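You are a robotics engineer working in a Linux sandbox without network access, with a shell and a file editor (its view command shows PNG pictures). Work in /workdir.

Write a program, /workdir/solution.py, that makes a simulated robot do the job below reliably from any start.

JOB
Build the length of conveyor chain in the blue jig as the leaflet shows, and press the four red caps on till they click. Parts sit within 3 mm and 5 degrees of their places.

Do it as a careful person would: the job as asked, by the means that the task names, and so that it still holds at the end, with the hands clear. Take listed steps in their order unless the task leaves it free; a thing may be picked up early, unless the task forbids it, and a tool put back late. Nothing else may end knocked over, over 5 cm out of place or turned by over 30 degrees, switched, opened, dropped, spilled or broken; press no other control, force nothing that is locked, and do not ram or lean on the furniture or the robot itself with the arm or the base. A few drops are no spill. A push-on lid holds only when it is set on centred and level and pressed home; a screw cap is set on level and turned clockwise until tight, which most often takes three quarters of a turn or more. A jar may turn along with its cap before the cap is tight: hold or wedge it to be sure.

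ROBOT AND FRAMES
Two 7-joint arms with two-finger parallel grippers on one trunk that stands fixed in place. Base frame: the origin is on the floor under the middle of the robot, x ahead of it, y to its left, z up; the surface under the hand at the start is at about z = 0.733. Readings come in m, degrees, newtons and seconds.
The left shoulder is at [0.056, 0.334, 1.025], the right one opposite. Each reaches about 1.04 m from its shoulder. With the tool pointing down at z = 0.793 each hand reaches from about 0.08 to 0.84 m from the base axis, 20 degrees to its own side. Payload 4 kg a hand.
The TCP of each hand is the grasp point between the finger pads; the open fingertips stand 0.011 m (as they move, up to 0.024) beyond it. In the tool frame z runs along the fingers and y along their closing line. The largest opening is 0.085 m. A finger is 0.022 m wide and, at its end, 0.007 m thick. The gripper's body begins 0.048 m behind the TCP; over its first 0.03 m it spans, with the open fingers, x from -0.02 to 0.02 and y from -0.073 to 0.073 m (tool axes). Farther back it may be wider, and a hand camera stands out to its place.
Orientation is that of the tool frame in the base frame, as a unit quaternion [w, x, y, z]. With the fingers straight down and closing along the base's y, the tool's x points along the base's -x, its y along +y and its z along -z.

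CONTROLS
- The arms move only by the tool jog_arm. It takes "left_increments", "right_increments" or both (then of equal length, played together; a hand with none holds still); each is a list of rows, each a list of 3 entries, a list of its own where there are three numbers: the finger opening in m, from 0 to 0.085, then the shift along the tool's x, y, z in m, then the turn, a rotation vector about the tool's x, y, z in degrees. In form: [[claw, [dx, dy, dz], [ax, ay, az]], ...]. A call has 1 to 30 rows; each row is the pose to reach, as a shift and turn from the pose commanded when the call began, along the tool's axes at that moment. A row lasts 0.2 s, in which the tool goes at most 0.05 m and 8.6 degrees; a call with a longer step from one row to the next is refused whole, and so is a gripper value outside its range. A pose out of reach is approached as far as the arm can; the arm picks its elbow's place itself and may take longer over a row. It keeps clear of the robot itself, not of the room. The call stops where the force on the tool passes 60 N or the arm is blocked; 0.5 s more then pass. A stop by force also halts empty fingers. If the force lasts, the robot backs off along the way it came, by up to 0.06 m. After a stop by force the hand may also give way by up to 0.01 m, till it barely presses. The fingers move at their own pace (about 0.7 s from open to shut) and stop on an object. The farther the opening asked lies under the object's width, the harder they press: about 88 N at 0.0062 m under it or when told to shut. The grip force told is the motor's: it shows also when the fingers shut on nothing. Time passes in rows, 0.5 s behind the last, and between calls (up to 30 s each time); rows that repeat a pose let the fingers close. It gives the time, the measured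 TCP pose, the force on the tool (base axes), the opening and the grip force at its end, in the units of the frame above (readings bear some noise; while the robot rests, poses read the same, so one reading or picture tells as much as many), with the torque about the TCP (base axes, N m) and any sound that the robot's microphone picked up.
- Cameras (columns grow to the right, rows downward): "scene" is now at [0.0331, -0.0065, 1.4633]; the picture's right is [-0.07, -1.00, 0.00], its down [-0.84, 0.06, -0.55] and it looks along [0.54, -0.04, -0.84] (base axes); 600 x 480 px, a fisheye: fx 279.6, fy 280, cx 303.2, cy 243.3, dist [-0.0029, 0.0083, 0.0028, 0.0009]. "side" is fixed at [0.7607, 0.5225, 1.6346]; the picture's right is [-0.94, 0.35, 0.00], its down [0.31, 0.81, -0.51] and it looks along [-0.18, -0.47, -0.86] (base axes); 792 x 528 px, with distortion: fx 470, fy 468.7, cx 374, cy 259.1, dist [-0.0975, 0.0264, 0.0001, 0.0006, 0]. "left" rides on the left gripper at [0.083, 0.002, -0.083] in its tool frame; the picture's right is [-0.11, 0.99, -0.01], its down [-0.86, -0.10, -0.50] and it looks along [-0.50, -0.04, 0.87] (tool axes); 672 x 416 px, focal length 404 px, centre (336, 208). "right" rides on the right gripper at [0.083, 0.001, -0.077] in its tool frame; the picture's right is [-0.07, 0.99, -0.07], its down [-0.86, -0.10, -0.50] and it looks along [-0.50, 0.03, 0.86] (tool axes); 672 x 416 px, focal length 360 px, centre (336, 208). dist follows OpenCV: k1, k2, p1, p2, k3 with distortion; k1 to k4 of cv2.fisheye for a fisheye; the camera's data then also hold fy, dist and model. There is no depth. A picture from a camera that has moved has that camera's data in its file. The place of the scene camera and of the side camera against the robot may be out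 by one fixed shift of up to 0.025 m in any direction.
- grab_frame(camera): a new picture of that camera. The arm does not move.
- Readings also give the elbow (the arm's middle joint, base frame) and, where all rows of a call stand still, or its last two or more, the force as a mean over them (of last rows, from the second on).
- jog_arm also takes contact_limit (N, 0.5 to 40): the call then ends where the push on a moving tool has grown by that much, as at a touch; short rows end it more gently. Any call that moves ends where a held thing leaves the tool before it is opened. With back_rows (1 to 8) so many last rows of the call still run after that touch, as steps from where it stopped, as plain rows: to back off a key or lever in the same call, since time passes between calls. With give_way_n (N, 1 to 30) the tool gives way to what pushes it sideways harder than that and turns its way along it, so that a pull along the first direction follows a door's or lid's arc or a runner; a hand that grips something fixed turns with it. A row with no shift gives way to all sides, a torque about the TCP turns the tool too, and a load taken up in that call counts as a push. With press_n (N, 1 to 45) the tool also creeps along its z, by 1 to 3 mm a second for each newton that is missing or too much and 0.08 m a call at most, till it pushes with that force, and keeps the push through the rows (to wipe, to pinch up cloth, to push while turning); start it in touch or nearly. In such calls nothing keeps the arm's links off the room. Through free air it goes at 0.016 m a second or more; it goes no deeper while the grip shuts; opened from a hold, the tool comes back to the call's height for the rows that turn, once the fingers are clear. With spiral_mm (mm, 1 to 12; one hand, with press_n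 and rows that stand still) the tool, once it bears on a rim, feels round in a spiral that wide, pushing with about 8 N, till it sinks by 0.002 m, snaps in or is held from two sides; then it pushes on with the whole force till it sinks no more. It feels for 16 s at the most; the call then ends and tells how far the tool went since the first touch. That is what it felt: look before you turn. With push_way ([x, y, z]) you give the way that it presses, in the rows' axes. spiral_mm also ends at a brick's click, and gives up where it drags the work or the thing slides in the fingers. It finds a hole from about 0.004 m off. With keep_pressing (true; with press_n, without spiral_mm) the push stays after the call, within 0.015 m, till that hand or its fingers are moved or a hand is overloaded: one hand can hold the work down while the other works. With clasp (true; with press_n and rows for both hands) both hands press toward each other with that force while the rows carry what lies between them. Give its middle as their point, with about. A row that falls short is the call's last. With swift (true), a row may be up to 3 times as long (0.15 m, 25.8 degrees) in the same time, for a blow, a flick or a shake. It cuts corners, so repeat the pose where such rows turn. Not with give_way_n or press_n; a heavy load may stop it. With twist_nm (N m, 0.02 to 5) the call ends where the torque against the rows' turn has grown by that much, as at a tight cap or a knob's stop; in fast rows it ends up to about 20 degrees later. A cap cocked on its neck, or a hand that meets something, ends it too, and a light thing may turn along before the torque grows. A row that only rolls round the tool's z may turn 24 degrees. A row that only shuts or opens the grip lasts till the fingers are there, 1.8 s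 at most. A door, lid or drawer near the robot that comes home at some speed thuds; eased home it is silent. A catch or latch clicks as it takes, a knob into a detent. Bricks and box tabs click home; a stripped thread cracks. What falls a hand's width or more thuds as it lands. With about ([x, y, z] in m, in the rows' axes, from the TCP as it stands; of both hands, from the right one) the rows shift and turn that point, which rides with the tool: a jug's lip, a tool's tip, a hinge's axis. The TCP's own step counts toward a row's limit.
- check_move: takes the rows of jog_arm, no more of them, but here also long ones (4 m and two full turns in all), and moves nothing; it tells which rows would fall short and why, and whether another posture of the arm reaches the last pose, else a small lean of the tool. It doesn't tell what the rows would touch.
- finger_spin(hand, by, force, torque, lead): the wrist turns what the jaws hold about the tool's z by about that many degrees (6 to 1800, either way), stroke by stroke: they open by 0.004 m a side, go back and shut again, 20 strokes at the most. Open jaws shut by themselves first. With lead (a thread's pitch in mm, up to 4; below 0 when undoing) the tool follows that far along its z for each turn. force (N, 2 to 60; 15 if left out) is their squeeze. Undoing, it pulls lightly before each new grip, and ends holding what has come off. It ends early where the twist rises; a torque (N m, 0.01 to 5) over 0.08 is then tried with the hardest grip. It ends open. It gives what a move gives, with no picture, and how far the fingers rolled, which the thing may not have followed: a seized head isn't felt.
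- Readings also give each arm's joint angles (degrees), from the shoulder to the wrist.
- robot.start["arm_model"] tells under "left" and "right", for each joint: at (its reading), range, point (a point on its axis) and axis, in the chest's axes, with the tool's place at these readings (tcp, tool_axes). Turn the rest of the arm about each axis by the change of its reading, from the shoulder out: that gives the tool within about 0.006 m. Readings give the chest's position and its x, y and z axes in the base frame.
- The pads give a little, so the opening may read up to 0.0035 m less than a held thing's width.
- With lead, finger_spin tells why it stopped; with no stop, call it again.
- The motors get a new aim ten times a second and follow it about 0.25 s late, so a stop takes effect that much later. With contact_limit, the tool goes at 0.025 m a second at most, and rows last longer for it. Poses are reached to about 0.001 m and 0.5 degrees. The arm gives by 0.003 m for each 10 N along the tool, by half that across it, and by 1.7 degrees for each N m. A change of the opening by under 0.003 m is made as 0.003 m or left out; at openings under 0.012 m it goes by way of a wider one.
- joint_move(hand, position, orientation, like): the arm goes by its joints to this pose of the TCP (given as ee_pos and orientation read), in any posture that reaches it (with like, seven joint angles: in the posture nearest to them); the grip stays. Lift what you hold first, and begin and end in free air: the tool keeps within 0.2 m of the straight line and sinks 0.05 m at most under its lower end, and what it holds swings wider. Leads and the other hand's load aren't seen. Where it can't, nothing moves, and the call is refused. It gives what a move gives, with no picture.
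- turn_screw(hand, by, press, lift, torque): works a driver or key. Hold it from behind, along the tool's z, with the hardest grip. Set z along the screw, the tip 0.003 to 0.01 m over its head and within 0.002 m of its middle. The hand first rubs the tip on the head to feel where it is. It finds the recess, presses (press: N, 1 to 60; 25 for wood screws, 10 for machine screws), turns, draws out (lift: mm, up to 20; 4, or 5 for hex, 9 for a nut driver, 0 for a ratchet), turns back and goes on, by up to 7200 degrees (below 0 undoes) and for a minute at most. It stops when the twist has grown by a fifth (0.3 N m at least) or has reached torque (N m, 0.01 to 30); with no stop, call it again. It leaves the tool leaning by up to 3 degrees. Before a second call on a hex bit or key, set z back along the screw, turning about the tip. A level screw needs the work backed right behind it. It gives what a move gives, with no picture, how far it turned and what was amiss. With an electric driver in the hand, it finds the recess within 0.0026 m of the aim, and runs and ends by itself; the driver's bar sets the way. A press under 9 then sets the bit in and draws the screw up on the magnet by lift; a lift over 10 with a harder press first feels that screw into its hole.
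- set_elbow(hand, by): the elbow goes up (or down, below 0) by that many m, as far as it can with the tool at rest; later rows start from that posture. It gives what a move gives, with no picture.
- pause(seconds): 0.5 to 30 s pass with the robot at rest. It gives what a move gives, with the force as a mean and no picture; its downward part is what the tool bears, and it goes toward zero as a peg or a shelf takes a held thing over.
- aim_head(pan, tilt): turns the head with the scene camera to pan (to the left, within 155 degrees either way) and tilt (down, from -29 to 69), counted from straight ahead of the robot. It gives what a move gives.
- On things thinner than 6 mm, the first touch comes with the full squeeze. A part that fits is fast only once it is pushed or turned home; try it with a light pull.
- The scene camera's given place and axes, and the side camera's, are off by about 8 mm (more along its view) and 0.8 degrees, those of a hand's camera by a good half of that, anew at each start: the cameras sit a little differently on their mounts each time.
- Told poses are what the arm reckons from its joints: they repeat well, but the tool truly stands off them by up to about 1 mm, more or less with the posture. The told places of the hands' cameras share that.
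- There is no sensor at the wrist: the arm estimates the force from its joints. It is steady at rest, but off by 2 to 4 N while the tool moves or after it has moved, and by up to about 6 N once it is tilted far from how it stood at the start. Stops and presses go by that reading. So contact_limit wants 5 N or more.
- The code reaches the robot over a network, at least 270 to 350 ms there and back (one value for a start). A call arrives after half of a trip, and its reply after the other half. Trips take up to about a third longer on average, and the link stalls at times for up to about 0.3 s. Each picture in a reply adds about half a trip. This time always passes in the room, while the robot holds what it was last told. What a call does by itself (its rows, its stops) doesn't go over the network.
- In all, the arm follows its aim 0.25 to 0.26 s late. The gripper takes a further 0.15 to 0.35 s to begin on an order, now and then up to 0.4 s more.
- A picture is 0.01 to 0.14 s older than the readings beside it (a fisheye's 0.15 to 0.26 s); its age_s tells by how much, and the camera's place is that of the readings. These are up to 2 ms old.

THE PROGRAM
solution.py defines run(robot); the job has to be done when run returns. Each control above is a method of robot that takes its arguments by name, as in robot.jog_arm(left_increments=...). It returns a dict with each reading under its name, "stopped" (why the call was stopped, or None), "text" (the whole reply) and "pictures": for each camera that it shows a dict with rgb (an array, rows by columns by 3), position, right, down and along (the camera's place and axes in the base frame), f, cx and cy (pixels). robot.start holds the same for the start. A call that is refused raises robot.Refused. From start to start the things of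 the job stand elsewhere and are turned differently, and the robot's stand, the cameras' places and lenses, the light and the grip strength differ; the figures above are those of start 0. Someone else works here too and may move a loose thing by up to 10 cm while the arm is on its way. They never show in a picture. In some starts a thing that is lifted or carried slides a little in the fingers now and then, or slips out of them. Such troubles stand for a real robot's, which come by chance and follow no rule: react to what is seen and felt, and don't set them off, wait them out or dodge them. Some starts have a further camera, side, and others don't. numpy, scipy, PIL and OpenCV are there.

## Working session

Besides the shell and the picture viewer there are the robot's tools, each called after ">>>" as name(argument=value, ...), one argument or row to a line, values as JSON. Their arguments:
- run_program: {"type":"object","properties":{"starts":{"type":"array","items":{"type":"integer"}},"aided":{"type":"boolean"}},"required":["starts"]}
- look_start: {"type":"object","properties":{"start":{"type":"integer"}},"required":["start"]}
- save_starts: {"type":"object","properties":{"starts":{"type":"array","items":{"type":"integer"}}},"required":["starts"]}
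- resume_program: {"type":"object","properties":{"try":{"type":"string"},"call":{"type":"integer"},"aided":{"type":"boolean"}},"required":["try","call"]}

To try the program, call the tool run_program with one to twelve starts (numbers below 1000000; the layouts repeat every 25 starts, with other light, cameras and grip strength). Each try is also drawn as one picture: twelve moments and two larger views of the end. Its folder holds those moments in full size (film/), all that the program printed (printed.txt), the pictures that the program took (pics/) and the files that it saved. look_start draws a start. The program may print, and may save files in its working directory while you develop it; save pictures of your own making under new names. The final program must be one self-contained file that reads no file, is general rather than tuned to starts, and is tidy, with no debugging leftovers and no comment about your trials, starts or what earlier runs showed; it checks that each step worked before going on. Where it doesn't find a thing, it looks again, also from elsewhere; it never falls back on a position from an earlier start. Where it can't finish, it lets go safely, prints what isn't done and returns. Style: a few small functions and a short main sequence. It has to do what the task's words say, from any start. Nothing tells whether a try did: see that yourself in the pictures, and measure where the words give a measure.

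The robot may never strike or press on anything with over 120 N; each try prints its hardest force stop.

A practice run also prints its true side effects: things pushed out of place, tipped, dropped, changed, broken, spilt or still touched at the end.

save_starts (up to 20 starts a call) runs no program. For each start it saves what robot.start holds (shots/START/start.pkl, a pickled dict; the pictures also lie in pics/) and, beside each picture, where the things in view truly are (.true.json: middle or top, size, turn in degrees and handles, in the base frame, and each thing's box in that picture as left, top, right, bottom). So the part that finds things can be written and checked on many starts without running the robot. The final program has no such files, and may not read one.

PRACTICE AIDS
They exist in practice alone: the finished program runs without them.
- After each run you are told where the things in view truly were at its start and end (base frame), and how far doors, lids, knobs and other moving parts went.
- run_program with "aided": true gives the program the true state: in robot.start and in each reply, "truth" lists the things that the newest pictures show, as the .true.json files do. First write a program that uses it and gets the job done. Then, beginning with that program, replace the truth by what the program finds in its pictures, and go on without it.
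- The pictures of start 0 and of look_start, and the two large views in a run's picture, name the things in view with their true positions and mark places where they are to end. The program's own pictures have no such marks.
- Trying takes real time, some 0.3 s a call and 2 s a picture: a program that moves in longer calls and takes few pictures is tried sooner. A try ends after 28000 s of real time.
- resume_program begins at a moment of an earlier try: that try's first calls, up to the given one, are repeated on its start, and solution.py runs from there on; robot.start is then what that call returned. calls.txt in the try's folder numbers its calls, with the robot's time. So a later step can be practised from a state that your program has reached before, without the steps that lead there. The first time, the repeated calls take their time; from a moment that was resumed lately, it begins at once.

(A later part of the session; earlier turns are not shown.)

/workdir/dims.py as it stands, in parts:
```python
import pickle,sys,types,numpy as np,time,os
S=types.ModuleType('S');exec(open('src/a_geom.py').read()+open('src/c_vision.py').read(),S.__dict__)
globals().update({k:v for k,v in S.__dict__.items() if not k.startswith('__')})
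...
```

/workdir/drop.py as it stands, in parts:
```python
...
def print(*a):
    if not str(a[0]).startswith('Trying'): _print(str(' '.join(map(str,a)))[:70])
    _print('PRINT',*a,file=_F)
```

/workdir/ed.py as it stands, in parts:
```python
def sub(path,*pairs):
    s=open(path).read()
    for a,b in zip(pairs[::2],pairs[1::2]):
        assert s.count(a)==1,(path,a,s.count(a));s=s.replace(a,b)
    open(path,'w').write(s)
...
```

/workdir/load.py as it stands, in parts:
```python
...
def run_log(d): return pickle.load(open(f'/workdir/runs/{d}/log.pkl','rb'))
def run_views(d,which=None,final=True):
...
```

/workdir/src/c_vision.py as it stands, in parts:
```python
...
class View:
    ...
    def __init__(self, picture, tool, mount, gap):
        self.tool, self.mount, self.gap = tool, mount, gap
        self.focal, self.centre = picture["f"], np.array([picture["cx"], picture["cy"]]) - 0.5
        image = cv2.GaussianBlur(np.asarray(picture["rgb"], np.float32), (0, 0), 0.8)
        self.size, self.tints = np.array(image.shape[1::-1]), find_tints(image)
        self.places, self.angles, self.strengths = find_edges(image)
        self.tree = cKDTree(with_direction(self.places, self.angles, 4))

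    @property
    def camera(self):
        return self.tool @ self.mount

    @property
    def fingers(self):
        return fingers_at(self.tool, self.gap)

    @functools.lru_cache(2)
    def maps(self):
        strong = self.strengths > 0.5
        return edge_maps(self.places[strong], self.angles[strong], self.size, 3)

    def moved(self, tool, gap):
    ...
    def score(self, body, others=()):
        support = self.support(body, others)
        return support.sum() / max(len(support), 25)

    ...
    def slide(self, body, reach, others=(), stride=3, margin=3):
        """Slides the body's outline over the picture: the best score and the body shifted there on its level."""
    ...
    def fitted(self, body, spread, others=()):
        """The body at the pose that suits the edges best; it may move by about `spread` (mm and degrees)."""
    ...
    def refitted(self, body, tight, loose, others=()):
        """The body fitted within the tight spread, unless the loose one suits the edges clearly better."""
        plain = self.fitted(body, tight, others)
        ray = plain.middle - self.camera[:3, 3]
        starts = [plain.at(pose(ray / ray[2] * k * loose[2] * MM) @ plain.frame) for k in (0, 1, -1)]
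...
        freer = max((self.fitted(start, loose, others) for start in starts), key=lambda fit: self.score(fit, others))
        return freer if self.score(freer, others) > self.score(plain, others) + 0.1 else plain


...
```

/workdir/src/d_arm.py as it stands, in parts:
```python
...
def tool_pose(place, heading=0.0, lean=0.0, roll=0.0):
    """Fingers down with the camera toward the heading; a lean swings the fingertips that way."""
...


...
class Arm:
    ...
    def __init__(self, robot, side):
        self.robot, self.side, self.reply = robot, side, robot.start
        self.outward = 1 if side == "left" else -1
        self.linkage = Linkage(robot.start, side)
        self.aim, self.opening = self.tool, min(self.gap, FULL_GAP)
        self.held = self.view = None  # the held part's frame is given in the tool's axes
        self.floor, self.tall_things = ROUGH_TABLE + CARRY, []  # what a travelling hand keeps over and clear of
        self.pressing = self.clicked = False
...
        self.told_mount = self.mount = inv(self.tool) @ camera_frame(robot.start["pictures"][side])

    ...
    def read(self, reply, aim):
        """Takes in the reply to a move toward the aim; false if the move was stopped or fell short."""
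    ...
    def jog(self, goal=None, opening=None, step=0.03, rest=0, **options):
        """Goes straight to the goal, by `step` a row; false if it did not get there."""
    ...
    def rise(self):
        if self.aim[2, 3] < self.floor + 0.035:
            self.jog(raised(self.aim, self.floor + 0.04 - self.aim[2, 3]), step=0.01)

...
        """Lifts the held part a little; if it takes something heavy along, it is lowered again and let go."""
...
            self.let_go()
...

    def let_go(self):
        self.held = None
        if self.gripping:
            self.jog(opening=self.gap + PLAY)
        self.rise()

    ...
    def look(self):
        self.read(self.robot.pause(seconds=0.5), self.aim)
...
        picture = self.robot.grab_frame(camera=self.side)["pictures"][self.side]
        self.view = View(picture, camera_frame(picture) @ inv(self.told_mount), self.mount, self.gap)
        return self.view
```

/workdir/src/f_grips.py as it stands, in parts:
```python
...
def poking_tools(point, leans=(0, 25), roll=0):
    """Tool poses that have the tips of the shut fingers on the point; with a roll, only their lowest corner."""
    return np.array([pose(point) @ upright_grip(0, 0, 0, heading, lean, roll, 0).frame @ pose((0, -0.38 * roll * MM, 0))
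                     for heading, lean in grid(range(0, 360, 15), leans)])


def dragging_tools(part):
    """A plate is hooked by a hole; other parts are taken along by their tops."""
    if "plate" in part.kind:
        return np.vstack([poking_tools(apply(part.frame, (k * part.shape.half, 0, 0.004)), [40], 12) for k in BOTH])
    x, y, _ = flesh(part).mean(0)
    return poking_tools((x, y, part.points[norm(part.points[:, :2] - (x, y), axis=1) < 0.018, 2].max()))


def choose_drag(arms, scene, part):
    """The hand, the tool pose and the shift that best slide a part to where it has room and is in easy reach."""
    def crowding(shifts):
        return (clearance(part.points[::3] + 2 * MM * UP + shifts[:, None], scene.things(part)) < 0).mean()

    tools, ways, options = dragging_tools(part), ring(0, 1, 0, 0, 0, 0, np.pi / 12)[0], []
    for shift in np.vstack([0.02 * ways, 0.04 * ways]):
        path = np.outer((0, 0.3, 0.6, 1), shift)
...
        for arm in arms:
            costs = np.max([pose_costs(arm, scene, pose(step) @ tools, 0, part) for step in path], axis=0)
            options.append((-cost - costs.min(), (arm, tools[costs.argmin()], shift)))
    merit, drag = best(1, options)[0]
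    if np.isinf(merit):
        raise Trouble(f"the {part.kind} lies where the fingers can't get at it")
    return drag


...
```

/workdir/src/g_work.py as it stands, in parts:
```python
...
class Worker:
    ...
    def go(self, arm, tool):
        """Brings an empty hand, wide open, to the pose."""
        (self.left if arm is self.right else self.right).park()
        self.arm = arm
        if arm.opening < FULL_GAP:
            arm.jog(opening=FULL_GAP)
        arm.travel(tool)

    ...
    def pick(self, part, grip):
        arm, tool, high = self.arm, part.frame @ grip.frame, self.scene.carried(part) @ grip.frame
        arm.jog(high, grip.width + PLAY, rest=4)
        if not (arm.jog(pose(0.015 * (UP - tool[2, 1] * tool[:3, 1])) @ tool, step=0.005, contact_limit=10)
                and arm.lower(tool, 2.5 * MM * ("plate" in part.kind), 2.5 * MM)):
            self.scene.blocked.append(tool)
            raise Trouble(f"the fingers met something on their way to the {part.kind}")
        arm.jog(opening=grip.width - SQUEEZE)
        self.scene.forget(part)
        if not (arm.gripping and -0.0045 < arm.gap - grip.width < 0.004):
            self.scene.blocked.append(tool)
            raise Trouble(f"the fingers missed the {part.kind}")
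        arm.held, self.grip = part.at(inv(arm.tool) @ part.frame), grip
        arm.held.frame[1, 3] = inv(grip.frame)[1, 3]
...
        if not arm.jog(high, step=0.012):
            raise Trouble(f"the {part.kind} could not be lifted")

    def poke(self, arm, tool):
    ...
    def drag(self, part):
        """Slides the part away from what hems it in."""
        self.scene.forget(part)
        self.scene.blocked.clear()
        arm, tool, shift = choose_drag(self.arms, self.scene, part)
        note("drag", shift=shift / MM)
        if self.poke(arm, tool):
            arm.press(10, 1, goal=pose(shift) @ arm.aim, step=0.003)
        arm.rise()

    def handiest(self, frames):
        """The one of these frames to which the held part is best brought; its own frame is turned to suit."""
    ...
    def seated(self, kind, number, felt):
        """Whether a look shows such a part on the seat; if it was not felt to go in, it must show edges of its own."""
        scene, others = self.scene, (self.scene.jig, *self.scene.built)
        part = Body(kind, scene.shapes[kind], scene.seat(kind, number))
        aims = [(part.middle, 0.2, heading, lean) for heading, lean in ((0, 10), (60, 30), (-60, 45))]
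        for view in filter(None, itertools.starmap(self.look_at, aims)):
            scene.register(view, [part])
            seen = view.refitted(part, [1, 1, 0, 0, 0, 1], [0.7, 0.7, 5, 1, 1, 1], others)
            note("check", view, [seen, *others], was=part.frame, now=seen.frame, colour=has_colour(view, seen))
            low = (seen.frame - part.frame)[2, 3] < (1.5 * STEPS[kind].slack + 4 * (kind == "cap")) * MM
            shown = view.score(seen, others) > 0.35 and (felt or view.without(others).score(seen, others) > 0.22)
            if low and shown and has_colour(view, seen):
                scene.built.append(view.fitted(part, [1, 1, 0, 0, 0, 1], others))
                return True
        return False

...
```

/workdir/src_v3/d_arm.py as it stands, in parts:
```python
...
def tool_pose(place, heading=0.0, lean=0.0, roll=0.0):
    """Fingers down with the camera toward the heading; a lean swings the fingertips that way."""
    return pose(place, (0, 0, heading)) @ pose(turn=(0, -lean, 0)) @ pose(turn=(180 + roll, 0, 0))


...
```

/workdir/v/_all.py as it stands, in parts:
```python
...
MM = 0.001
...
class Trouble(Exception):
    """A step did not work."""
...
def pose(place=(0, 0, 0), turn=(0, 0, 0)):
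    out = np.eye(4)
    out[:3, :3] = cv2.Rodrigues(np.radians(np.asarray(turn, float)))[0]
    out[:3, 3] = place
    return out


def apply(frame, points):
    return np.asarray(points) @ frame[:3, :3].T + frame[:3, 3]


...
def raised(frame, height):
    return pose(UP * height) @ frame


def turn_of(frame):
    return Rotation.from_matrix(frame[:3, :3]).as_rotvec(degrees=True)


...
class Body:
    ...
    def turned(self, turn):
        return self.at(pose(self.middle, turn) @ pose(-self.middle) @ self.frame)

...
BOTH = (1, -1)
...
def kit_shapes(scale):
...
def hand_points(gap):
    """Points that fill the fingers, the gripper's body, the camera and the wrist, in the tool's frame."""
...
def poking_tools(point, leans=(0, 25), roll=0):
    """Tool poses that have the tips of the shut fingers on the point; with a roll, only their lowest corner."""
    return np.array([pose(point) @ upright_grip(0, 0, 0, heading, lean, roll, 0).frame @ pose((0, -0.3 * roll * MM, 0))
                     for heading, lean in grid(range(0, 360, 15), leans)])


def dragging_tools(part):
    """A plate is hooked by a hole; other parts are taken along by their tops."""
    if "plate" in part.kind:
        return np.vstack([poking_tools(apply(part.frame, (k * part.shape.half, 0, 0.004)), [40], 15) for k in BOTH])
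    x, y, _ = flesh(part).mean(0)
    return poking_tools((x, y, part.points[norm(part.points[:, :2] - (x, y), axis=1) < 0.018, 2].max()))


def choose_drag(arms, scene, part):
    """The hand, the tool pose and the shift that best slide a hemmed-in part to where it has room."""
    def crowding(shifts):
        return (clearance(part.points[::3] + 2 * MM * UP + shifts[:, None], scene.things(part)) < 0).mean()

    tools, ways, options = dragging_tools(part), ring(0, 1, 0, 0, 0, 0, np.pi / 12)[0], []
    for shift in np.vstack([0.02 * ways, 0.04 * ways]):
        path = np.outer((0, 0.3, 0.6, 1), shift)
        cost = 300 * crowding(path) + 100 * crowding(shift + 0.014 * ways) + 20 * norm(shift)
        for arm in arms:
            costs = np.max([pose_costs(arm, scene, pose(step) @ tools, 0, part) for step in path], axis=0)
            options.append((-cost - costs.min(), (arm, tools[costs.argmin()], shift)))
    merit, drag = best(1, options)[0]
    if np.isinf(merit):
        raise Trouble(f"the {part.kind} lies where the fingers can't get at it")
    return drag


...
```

View /workdir/v/show.png

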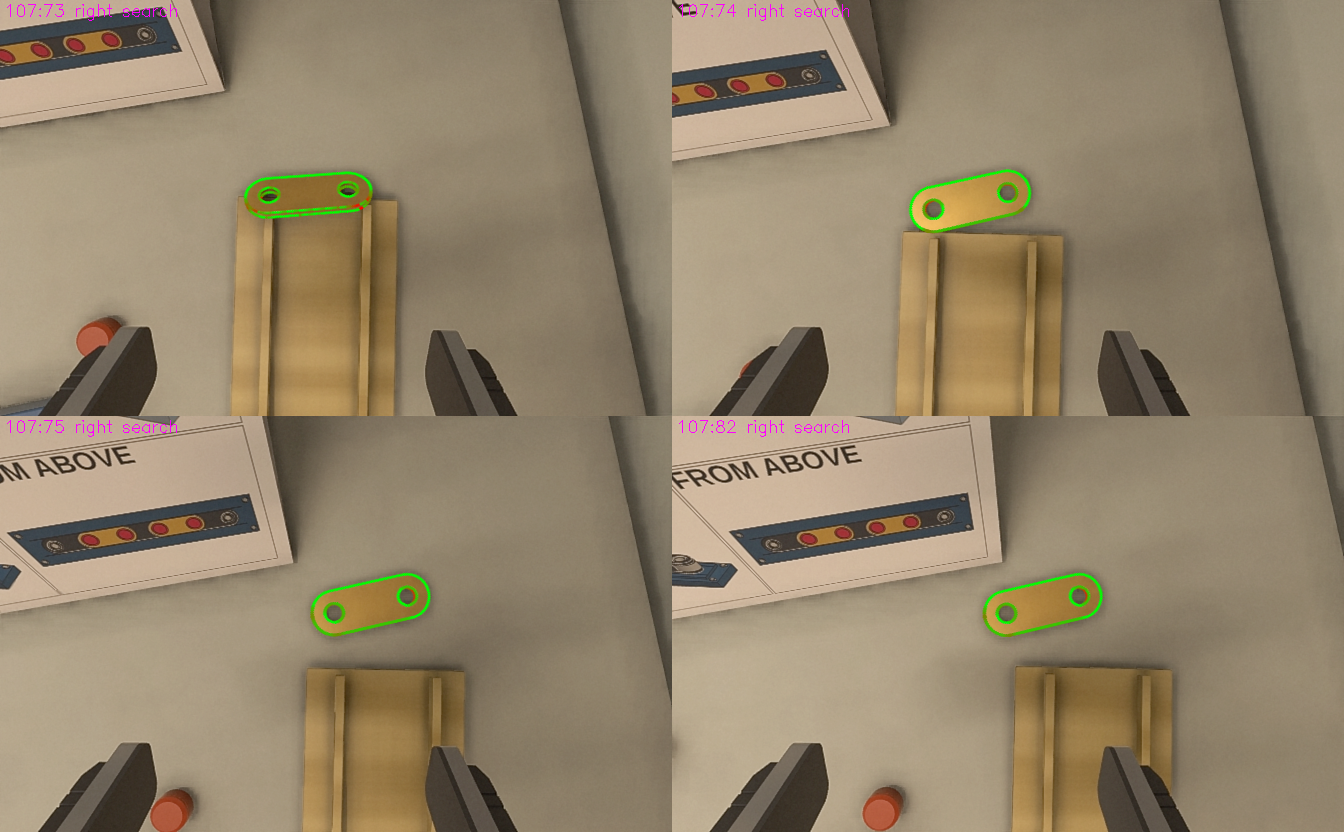

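```bash
cd /workdir && grep -n "others = self.scene" src/g_work.py && python3 - <<'E'
from ed import *
sub('src/d_arm.py',
"""    return pose(place, (0, 0, heading)) @ pose(turn=(0, -lean, 0)) @ pose(turn=(180 + roll, 0, 0))
""","""    return pose(place, (0, 0, heading)) @ pose(turn=(180 + roll, 0, 0)) @ pose(turn=(0, lean, 0))
""",
"""        self.pressing = self.clicked = False
""","""        self.pressing = self.clicked = False
        self.tare = self.load  # as read in free air
""",
"""    @property
    def gripping(self):""","""    @property
    def load(self):
        return -self.reply[self.side + "_ft_force"][2]

    @property
    def gripping(self):""",
"""    def let_go(self):
""","""    def loosen(self):
        \"\"\"Lifts the held part a little; if it takes something heavy along, it is lowered again and let go.\"\"\"
        start = self.aim
        self.jog(raised(start, 0.014), step=0.007)
        if self.load > self.tare + 7:
            self.jog(start, step=0.003, contact_limit=20)
            self.let_go()
            raise Trouble("the part is caught on something")

    def let_go(self):
""",
"""        self.read(self.robot.pause(seconds=0.5), self.aim)
""","""        self.read(self.robot.pause(seconds=0.5), self.aim)
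        self.tare = self.load
""")
sub('src/g_work.py',
"""        if not arm.jog(high, step=0.012):""","""        arm.loosen()
        if not arm.jog(high, step=0.012):""",
"""                break
            arm.rise()
""","""                break
            arm.loosen()
            arm.rise()
""")
sub('src/f_grips.py',"[40], 15)","[40], 12)","-0.3 * roll * MM","-0.38 * roll * MM",
"""        cost = 300 * crowding(path) + 100 * crowding(shift + 0.014 * ways) + 20 * norm(shift)
""","""        remoteness = max(norm(part.middle + shift - scene.jig.middle), 0.25)
        cost = 300 * crowding(path) + 100 * crowding(shift + 0.014 * ways) + 20 * norm(shift) + 80 * remoteness
""","slide a hemmed-in part to where it has room","slide a part to where it has room and is in easy reach")
sub('src/c_vision.py',
"""        freer = max((self.fitted(start, loose, others) for start in starts)""",
"""        starts += [self.slide(plain.turned(k * turn), 0.004)[1] for turn in np.diag(loose[3:]) for k in BOTH
                   if norm(turn) > 5]
        freer = max((self.fitted(start, loose, others) for start in starts)""")
E
./build.sh; cat load.py; ls runs/018_start103 runs/018_start103/film; awk '/kind=cap number=1/,0' runs/018_start103/notes.txt | cut -c1-150 | sed -n 1,18p
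```

```text
252:        scene, others = self.scene, (self.scene.jig, *self.scene.built)
1535 lines
import types,glob,pickle,sys,os,time
S=types.ModuleType('S')
_src=''.join(open(f).read().rstrip('\n')+'\n\n\n' for f in sorted(glob.glob('/workdir/src/[a-y]_*.py')))
open('/workdir/v/_all.py','w').write(_src)
exec(compile(_src,'/workdir/v/_all.py','exec'),S.__dict__)
globals().update({k:v for k,v in S.__dict__.items() if not k.startswith('__')})
from truth import truth
import dbg
LOGS={24:'runs/007_start24/log.pkl',9:'runs/008_start9/log.pkl',3:'runs/008_start3/log.pkl'}
def old_views(st):
    L=pickle.load(open(LOGS[st],'rb'));C=pickle.load(open(f'cal{st}.pkl','rb'))
    V=[]
    for l,(t,m) in zip(L,C):
        v=View(l,t,m,l['gap']);v.tag=l['tag'];v.side=l['side'];V.append(v)
    return V
def table_z(st): return float(np.mean([t['foot_top_z'][0] for t in truth(st) if 'plate' not in t['name']]))
import json
def run_log(d): return pickle.load(open(f'/workdir/runs/{d}/log.pkl','rb'))
def run_views(d,which=None,final=True):
    L=run_log(d);cal=[e for e in L if e['t']=='cal'];E=[e for e in L if e['t']=='view']
    F=[f for f in sorted(glob.glob(f'/workdir/runs/{d}/pics/*.png'),key=lambda f:int(os.path.basename(f).split('_')[0])) if not os.path.basename(f).startswith('000_')][-len(E):]
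    V=[]
    for i,(e,f) in enumerate(zip(E,F)):
        if which is not None and i not in which: continue
        v=View(dict(e['pic'],rgb=cv2.imread(f)[...,::-1]),e['tool'],cal[0]['mounts'][e['side']] if cal and final else e['mount'],e['gap']);v.side=e['side'];v.no=i;v.file=f;V.append(v)
    return V,(cal[0] if cal else None)
runs/018_start103:
calls.txt
film
film.png
log.pkl
notes.txt
pics
printed.txt
solution.py

runs/018_start103/film:
00_0s.png
01_58s.png
02_107s.png
03_204s.png
04_326s.png
05_456s.png
06_707s.png
07_942s.png
08_1166s.png
09_1454s.png
10_1702s.png
11_2003s.png
===== kind=cap number=1
  557 joi r 1608.7 [0.5025, -0.1043, 0.8569] H0 L10 R-0 g85.1 F [0.8, 1.9, 1.2]
close v91 sup 0.78 124 cost=0.64 tilt=[0]
  560 jog r 1613.8 [0.503, -0.103, 0.857] H0 L10 R0 g30.1 F [-0.2, 1.9, -0.3]
  561 jog r 1617.9 [0.5031, -0.1031, 0.7773] H0 L10 R0 g30.1 F [0.3, 0.7, 1.9] contact_limit=10
  562 jog r 1621.4 [0.5027, -0.1035, 0.7621] H0 L10 R0 g30.1 F [0.0, 0.2, 1.5] contact_limit=6
  563 jog r 1623.1 [0.5028, -0.1036, 0.7624] H0 L10 R0 g21.1 F [-0.1, 0.1, 1.3]
  564 jog r 1625.5 [0.5031, -0.1034, 0.8574] H0 L10 R0 g21.1 F [-0.7, 1.0, 1.2]
  565 joi r 1628.5 [0.5733, -0.1389, 0.8613] H-5 L-12 R-0 g21.1 F [-1.3, 2.2, 1.0]
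DROP tilt=21.82
  566 jog r 1629.9 [0.5736, -0.1388, 0.8619] H-5 L-12 R0 g31.7 F [0.2, 2.1, 1.5]
  567 pau r 1631.8 [0.5736, -0.1389, 0.8619] H-5 L-12 R0 g31.7 F [0.2, 2.1, 1.6] heard: thud
PRINT Trying again: .
  568 jog r 1633.6 [0.5736, -0.1389, 0.8619] H-5 L-12 R0 g85.1 F [0.3, 2.2, 1.7]
  569 joi r 1638.2 [0.5095, -0.1224, 0.8885] H-0 L25 R0 g85.1 F [1.7, 0.9, 1.0]
search v92 sup 0.9 117 lost=None lacks=True
search v92 sup 0.9 117 lost=cap lacks=True
  572 joi r 1651.2 [0.5523, -0.1549, 0.8992] H75 L10 R-0 g85.1 F [-0.5, 0.8, 0.9]
```

View /workdir/runs/018_start103/film/10_1702s.png

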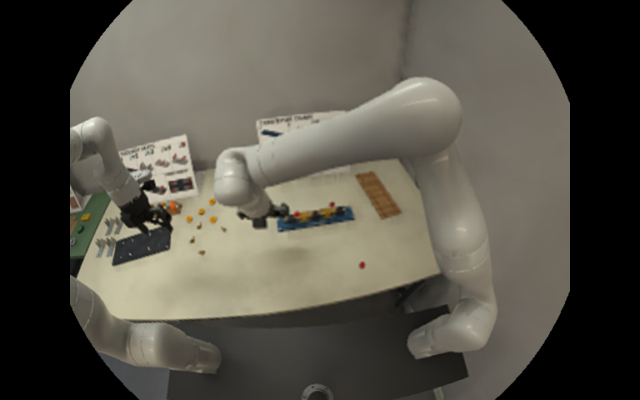

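```bash
cd /workdir && cat > t26.py <<'E'
from load import *
a=tool_pose((0,0,0),30,20,0);b=pose(turn=(0,0,30))@pose(turn=(0,-20,0))@pose(turn=(180,0,0));print(abs(a-b).max())
print(tool_pose((0,0,0),0,50,12)[:3,1])
d='018_start104';L=run_log(d)
for no in (66,63,84):
    (v,),cal=run_views(d,[no]);sh=kit_shapes(cal['scale'])
    e=[e for e in L if e['t']=='note' and e['no']==no and e['tag']=='held'][0]
    p=Body(e['bodies'][0][0],sh[e['bodies'][0][0]],e['bodies'][0][1]);t=time.time()
    q=v.refitted(p,[2,2,0,1,1,3],[3,3,5,8,8,6]);print(no,v.score(p),v.score(q),turn_of(inv(p.frame)@q.frame),time.time()-t)
T=poking_tools((0,0,0),[40],12)[0];P=apply(T,hand_points(0));print(P[np.argsort(P[:,2])[:3]]*1e3)
E
python3 t26.py; sed -n 1,5p src_v3/f_grips.py >/dev/null
```

```text
5.551115123125783e-17
[ 0.         -0.9781476  -0.20791169]
66 0.5520267463736681 0.7917540943114116 [-1.98751083  0.39575535  6.24879215] 0.1634070873260498
63 0.8291249294419144 0.8314261920155606 [0.15972712 0.15942421 0.02868366] 0.17360925674438477
84 0.8492330857855018 0.8422001242734323 [ 0.14987165 -0.00220911  0.01655874] 0.18526434898376465
[[-0.61628417 -0.92211687 -0.35337272]
 [-0.61628417  5.92491633  1.10200911]
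 [-0.61628417  5.92491633  1.10200911]]
```

```bash
cd /workdir && python3 - <<'E'
from ed import *
sub('src/g_work.py',"low = (seen.frame - part.frame)[2, 3] <","level = abs(seen.frame - part.frame)[2, 3] <","if low and shown","if level and shown")
E
grep -h '^check' runs/01[2-8]_*/notes.txt | awk '{gsub(/[\[\],]/,""); if ($5+0<-2) print}' | head; ./build.sh dev.py && timeout 300 python3 t16.py 2>&1 | tail -5; rm -rf src_v4; cp -r src src_v4
```

```text
check d -1.8 -0.7 -5.9 0.0 -0.1 0.0 v130 sup 0.35 94 colour=False
check d 0.1 0.5 -11.6 0.1 -0.0 -0.0 v69 sup 0.82 108 colour=False
check d -0.3 1.9 -8.8 0.0 0.2 -0.2 v85 sup 0.2 90 colour=True
check d -0.1 -0.2 -7.0 0.0 -0.0 -0.4 v86 sup 0.48 125 colour=True
check d -1.8 -1.1 -6.0 0.0 -0.1 0.0 v167 sup 0.37 94 colour=False
1589 lines
(0.568, 0.05, 82) 0.108 0.0 0.0 0.1 0.1 0.2 0.2 0.0 0.0 0.2 0.0 0.1 0.1 wall 0.108 20 park 0.06
(0.631, 0.062, 100.2) 0.138 0.0 0.0 0.1 0.0 0.0 0.1 0.0 0.0 0.1 0.0 0.1 0.1 wall 0.138 20 park 0.0
(0.664, 0.033, 102.4) 0.302 0.0 0.0 0.1 0.0 0.0 0.1 0.0 0.0 0.1 0.0 0.1 0.1 wall 0.241 19 park 0.0
(0.597, -0.097, 82.1) 0.236 0.0 0.0 0.2 0.0 0.1 0.1 0.0 0.0 0.1 0.0 0.0 0.1 wall 0.1 21 park 0.0
(0.571, -0.004, 87.9) 0.127 0.0 0.0 0.1 0.0 0.1 0.1 0.0 0.0 0.1 0.0 0.1 0.1 wall 0.127 21 park 0.0
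```

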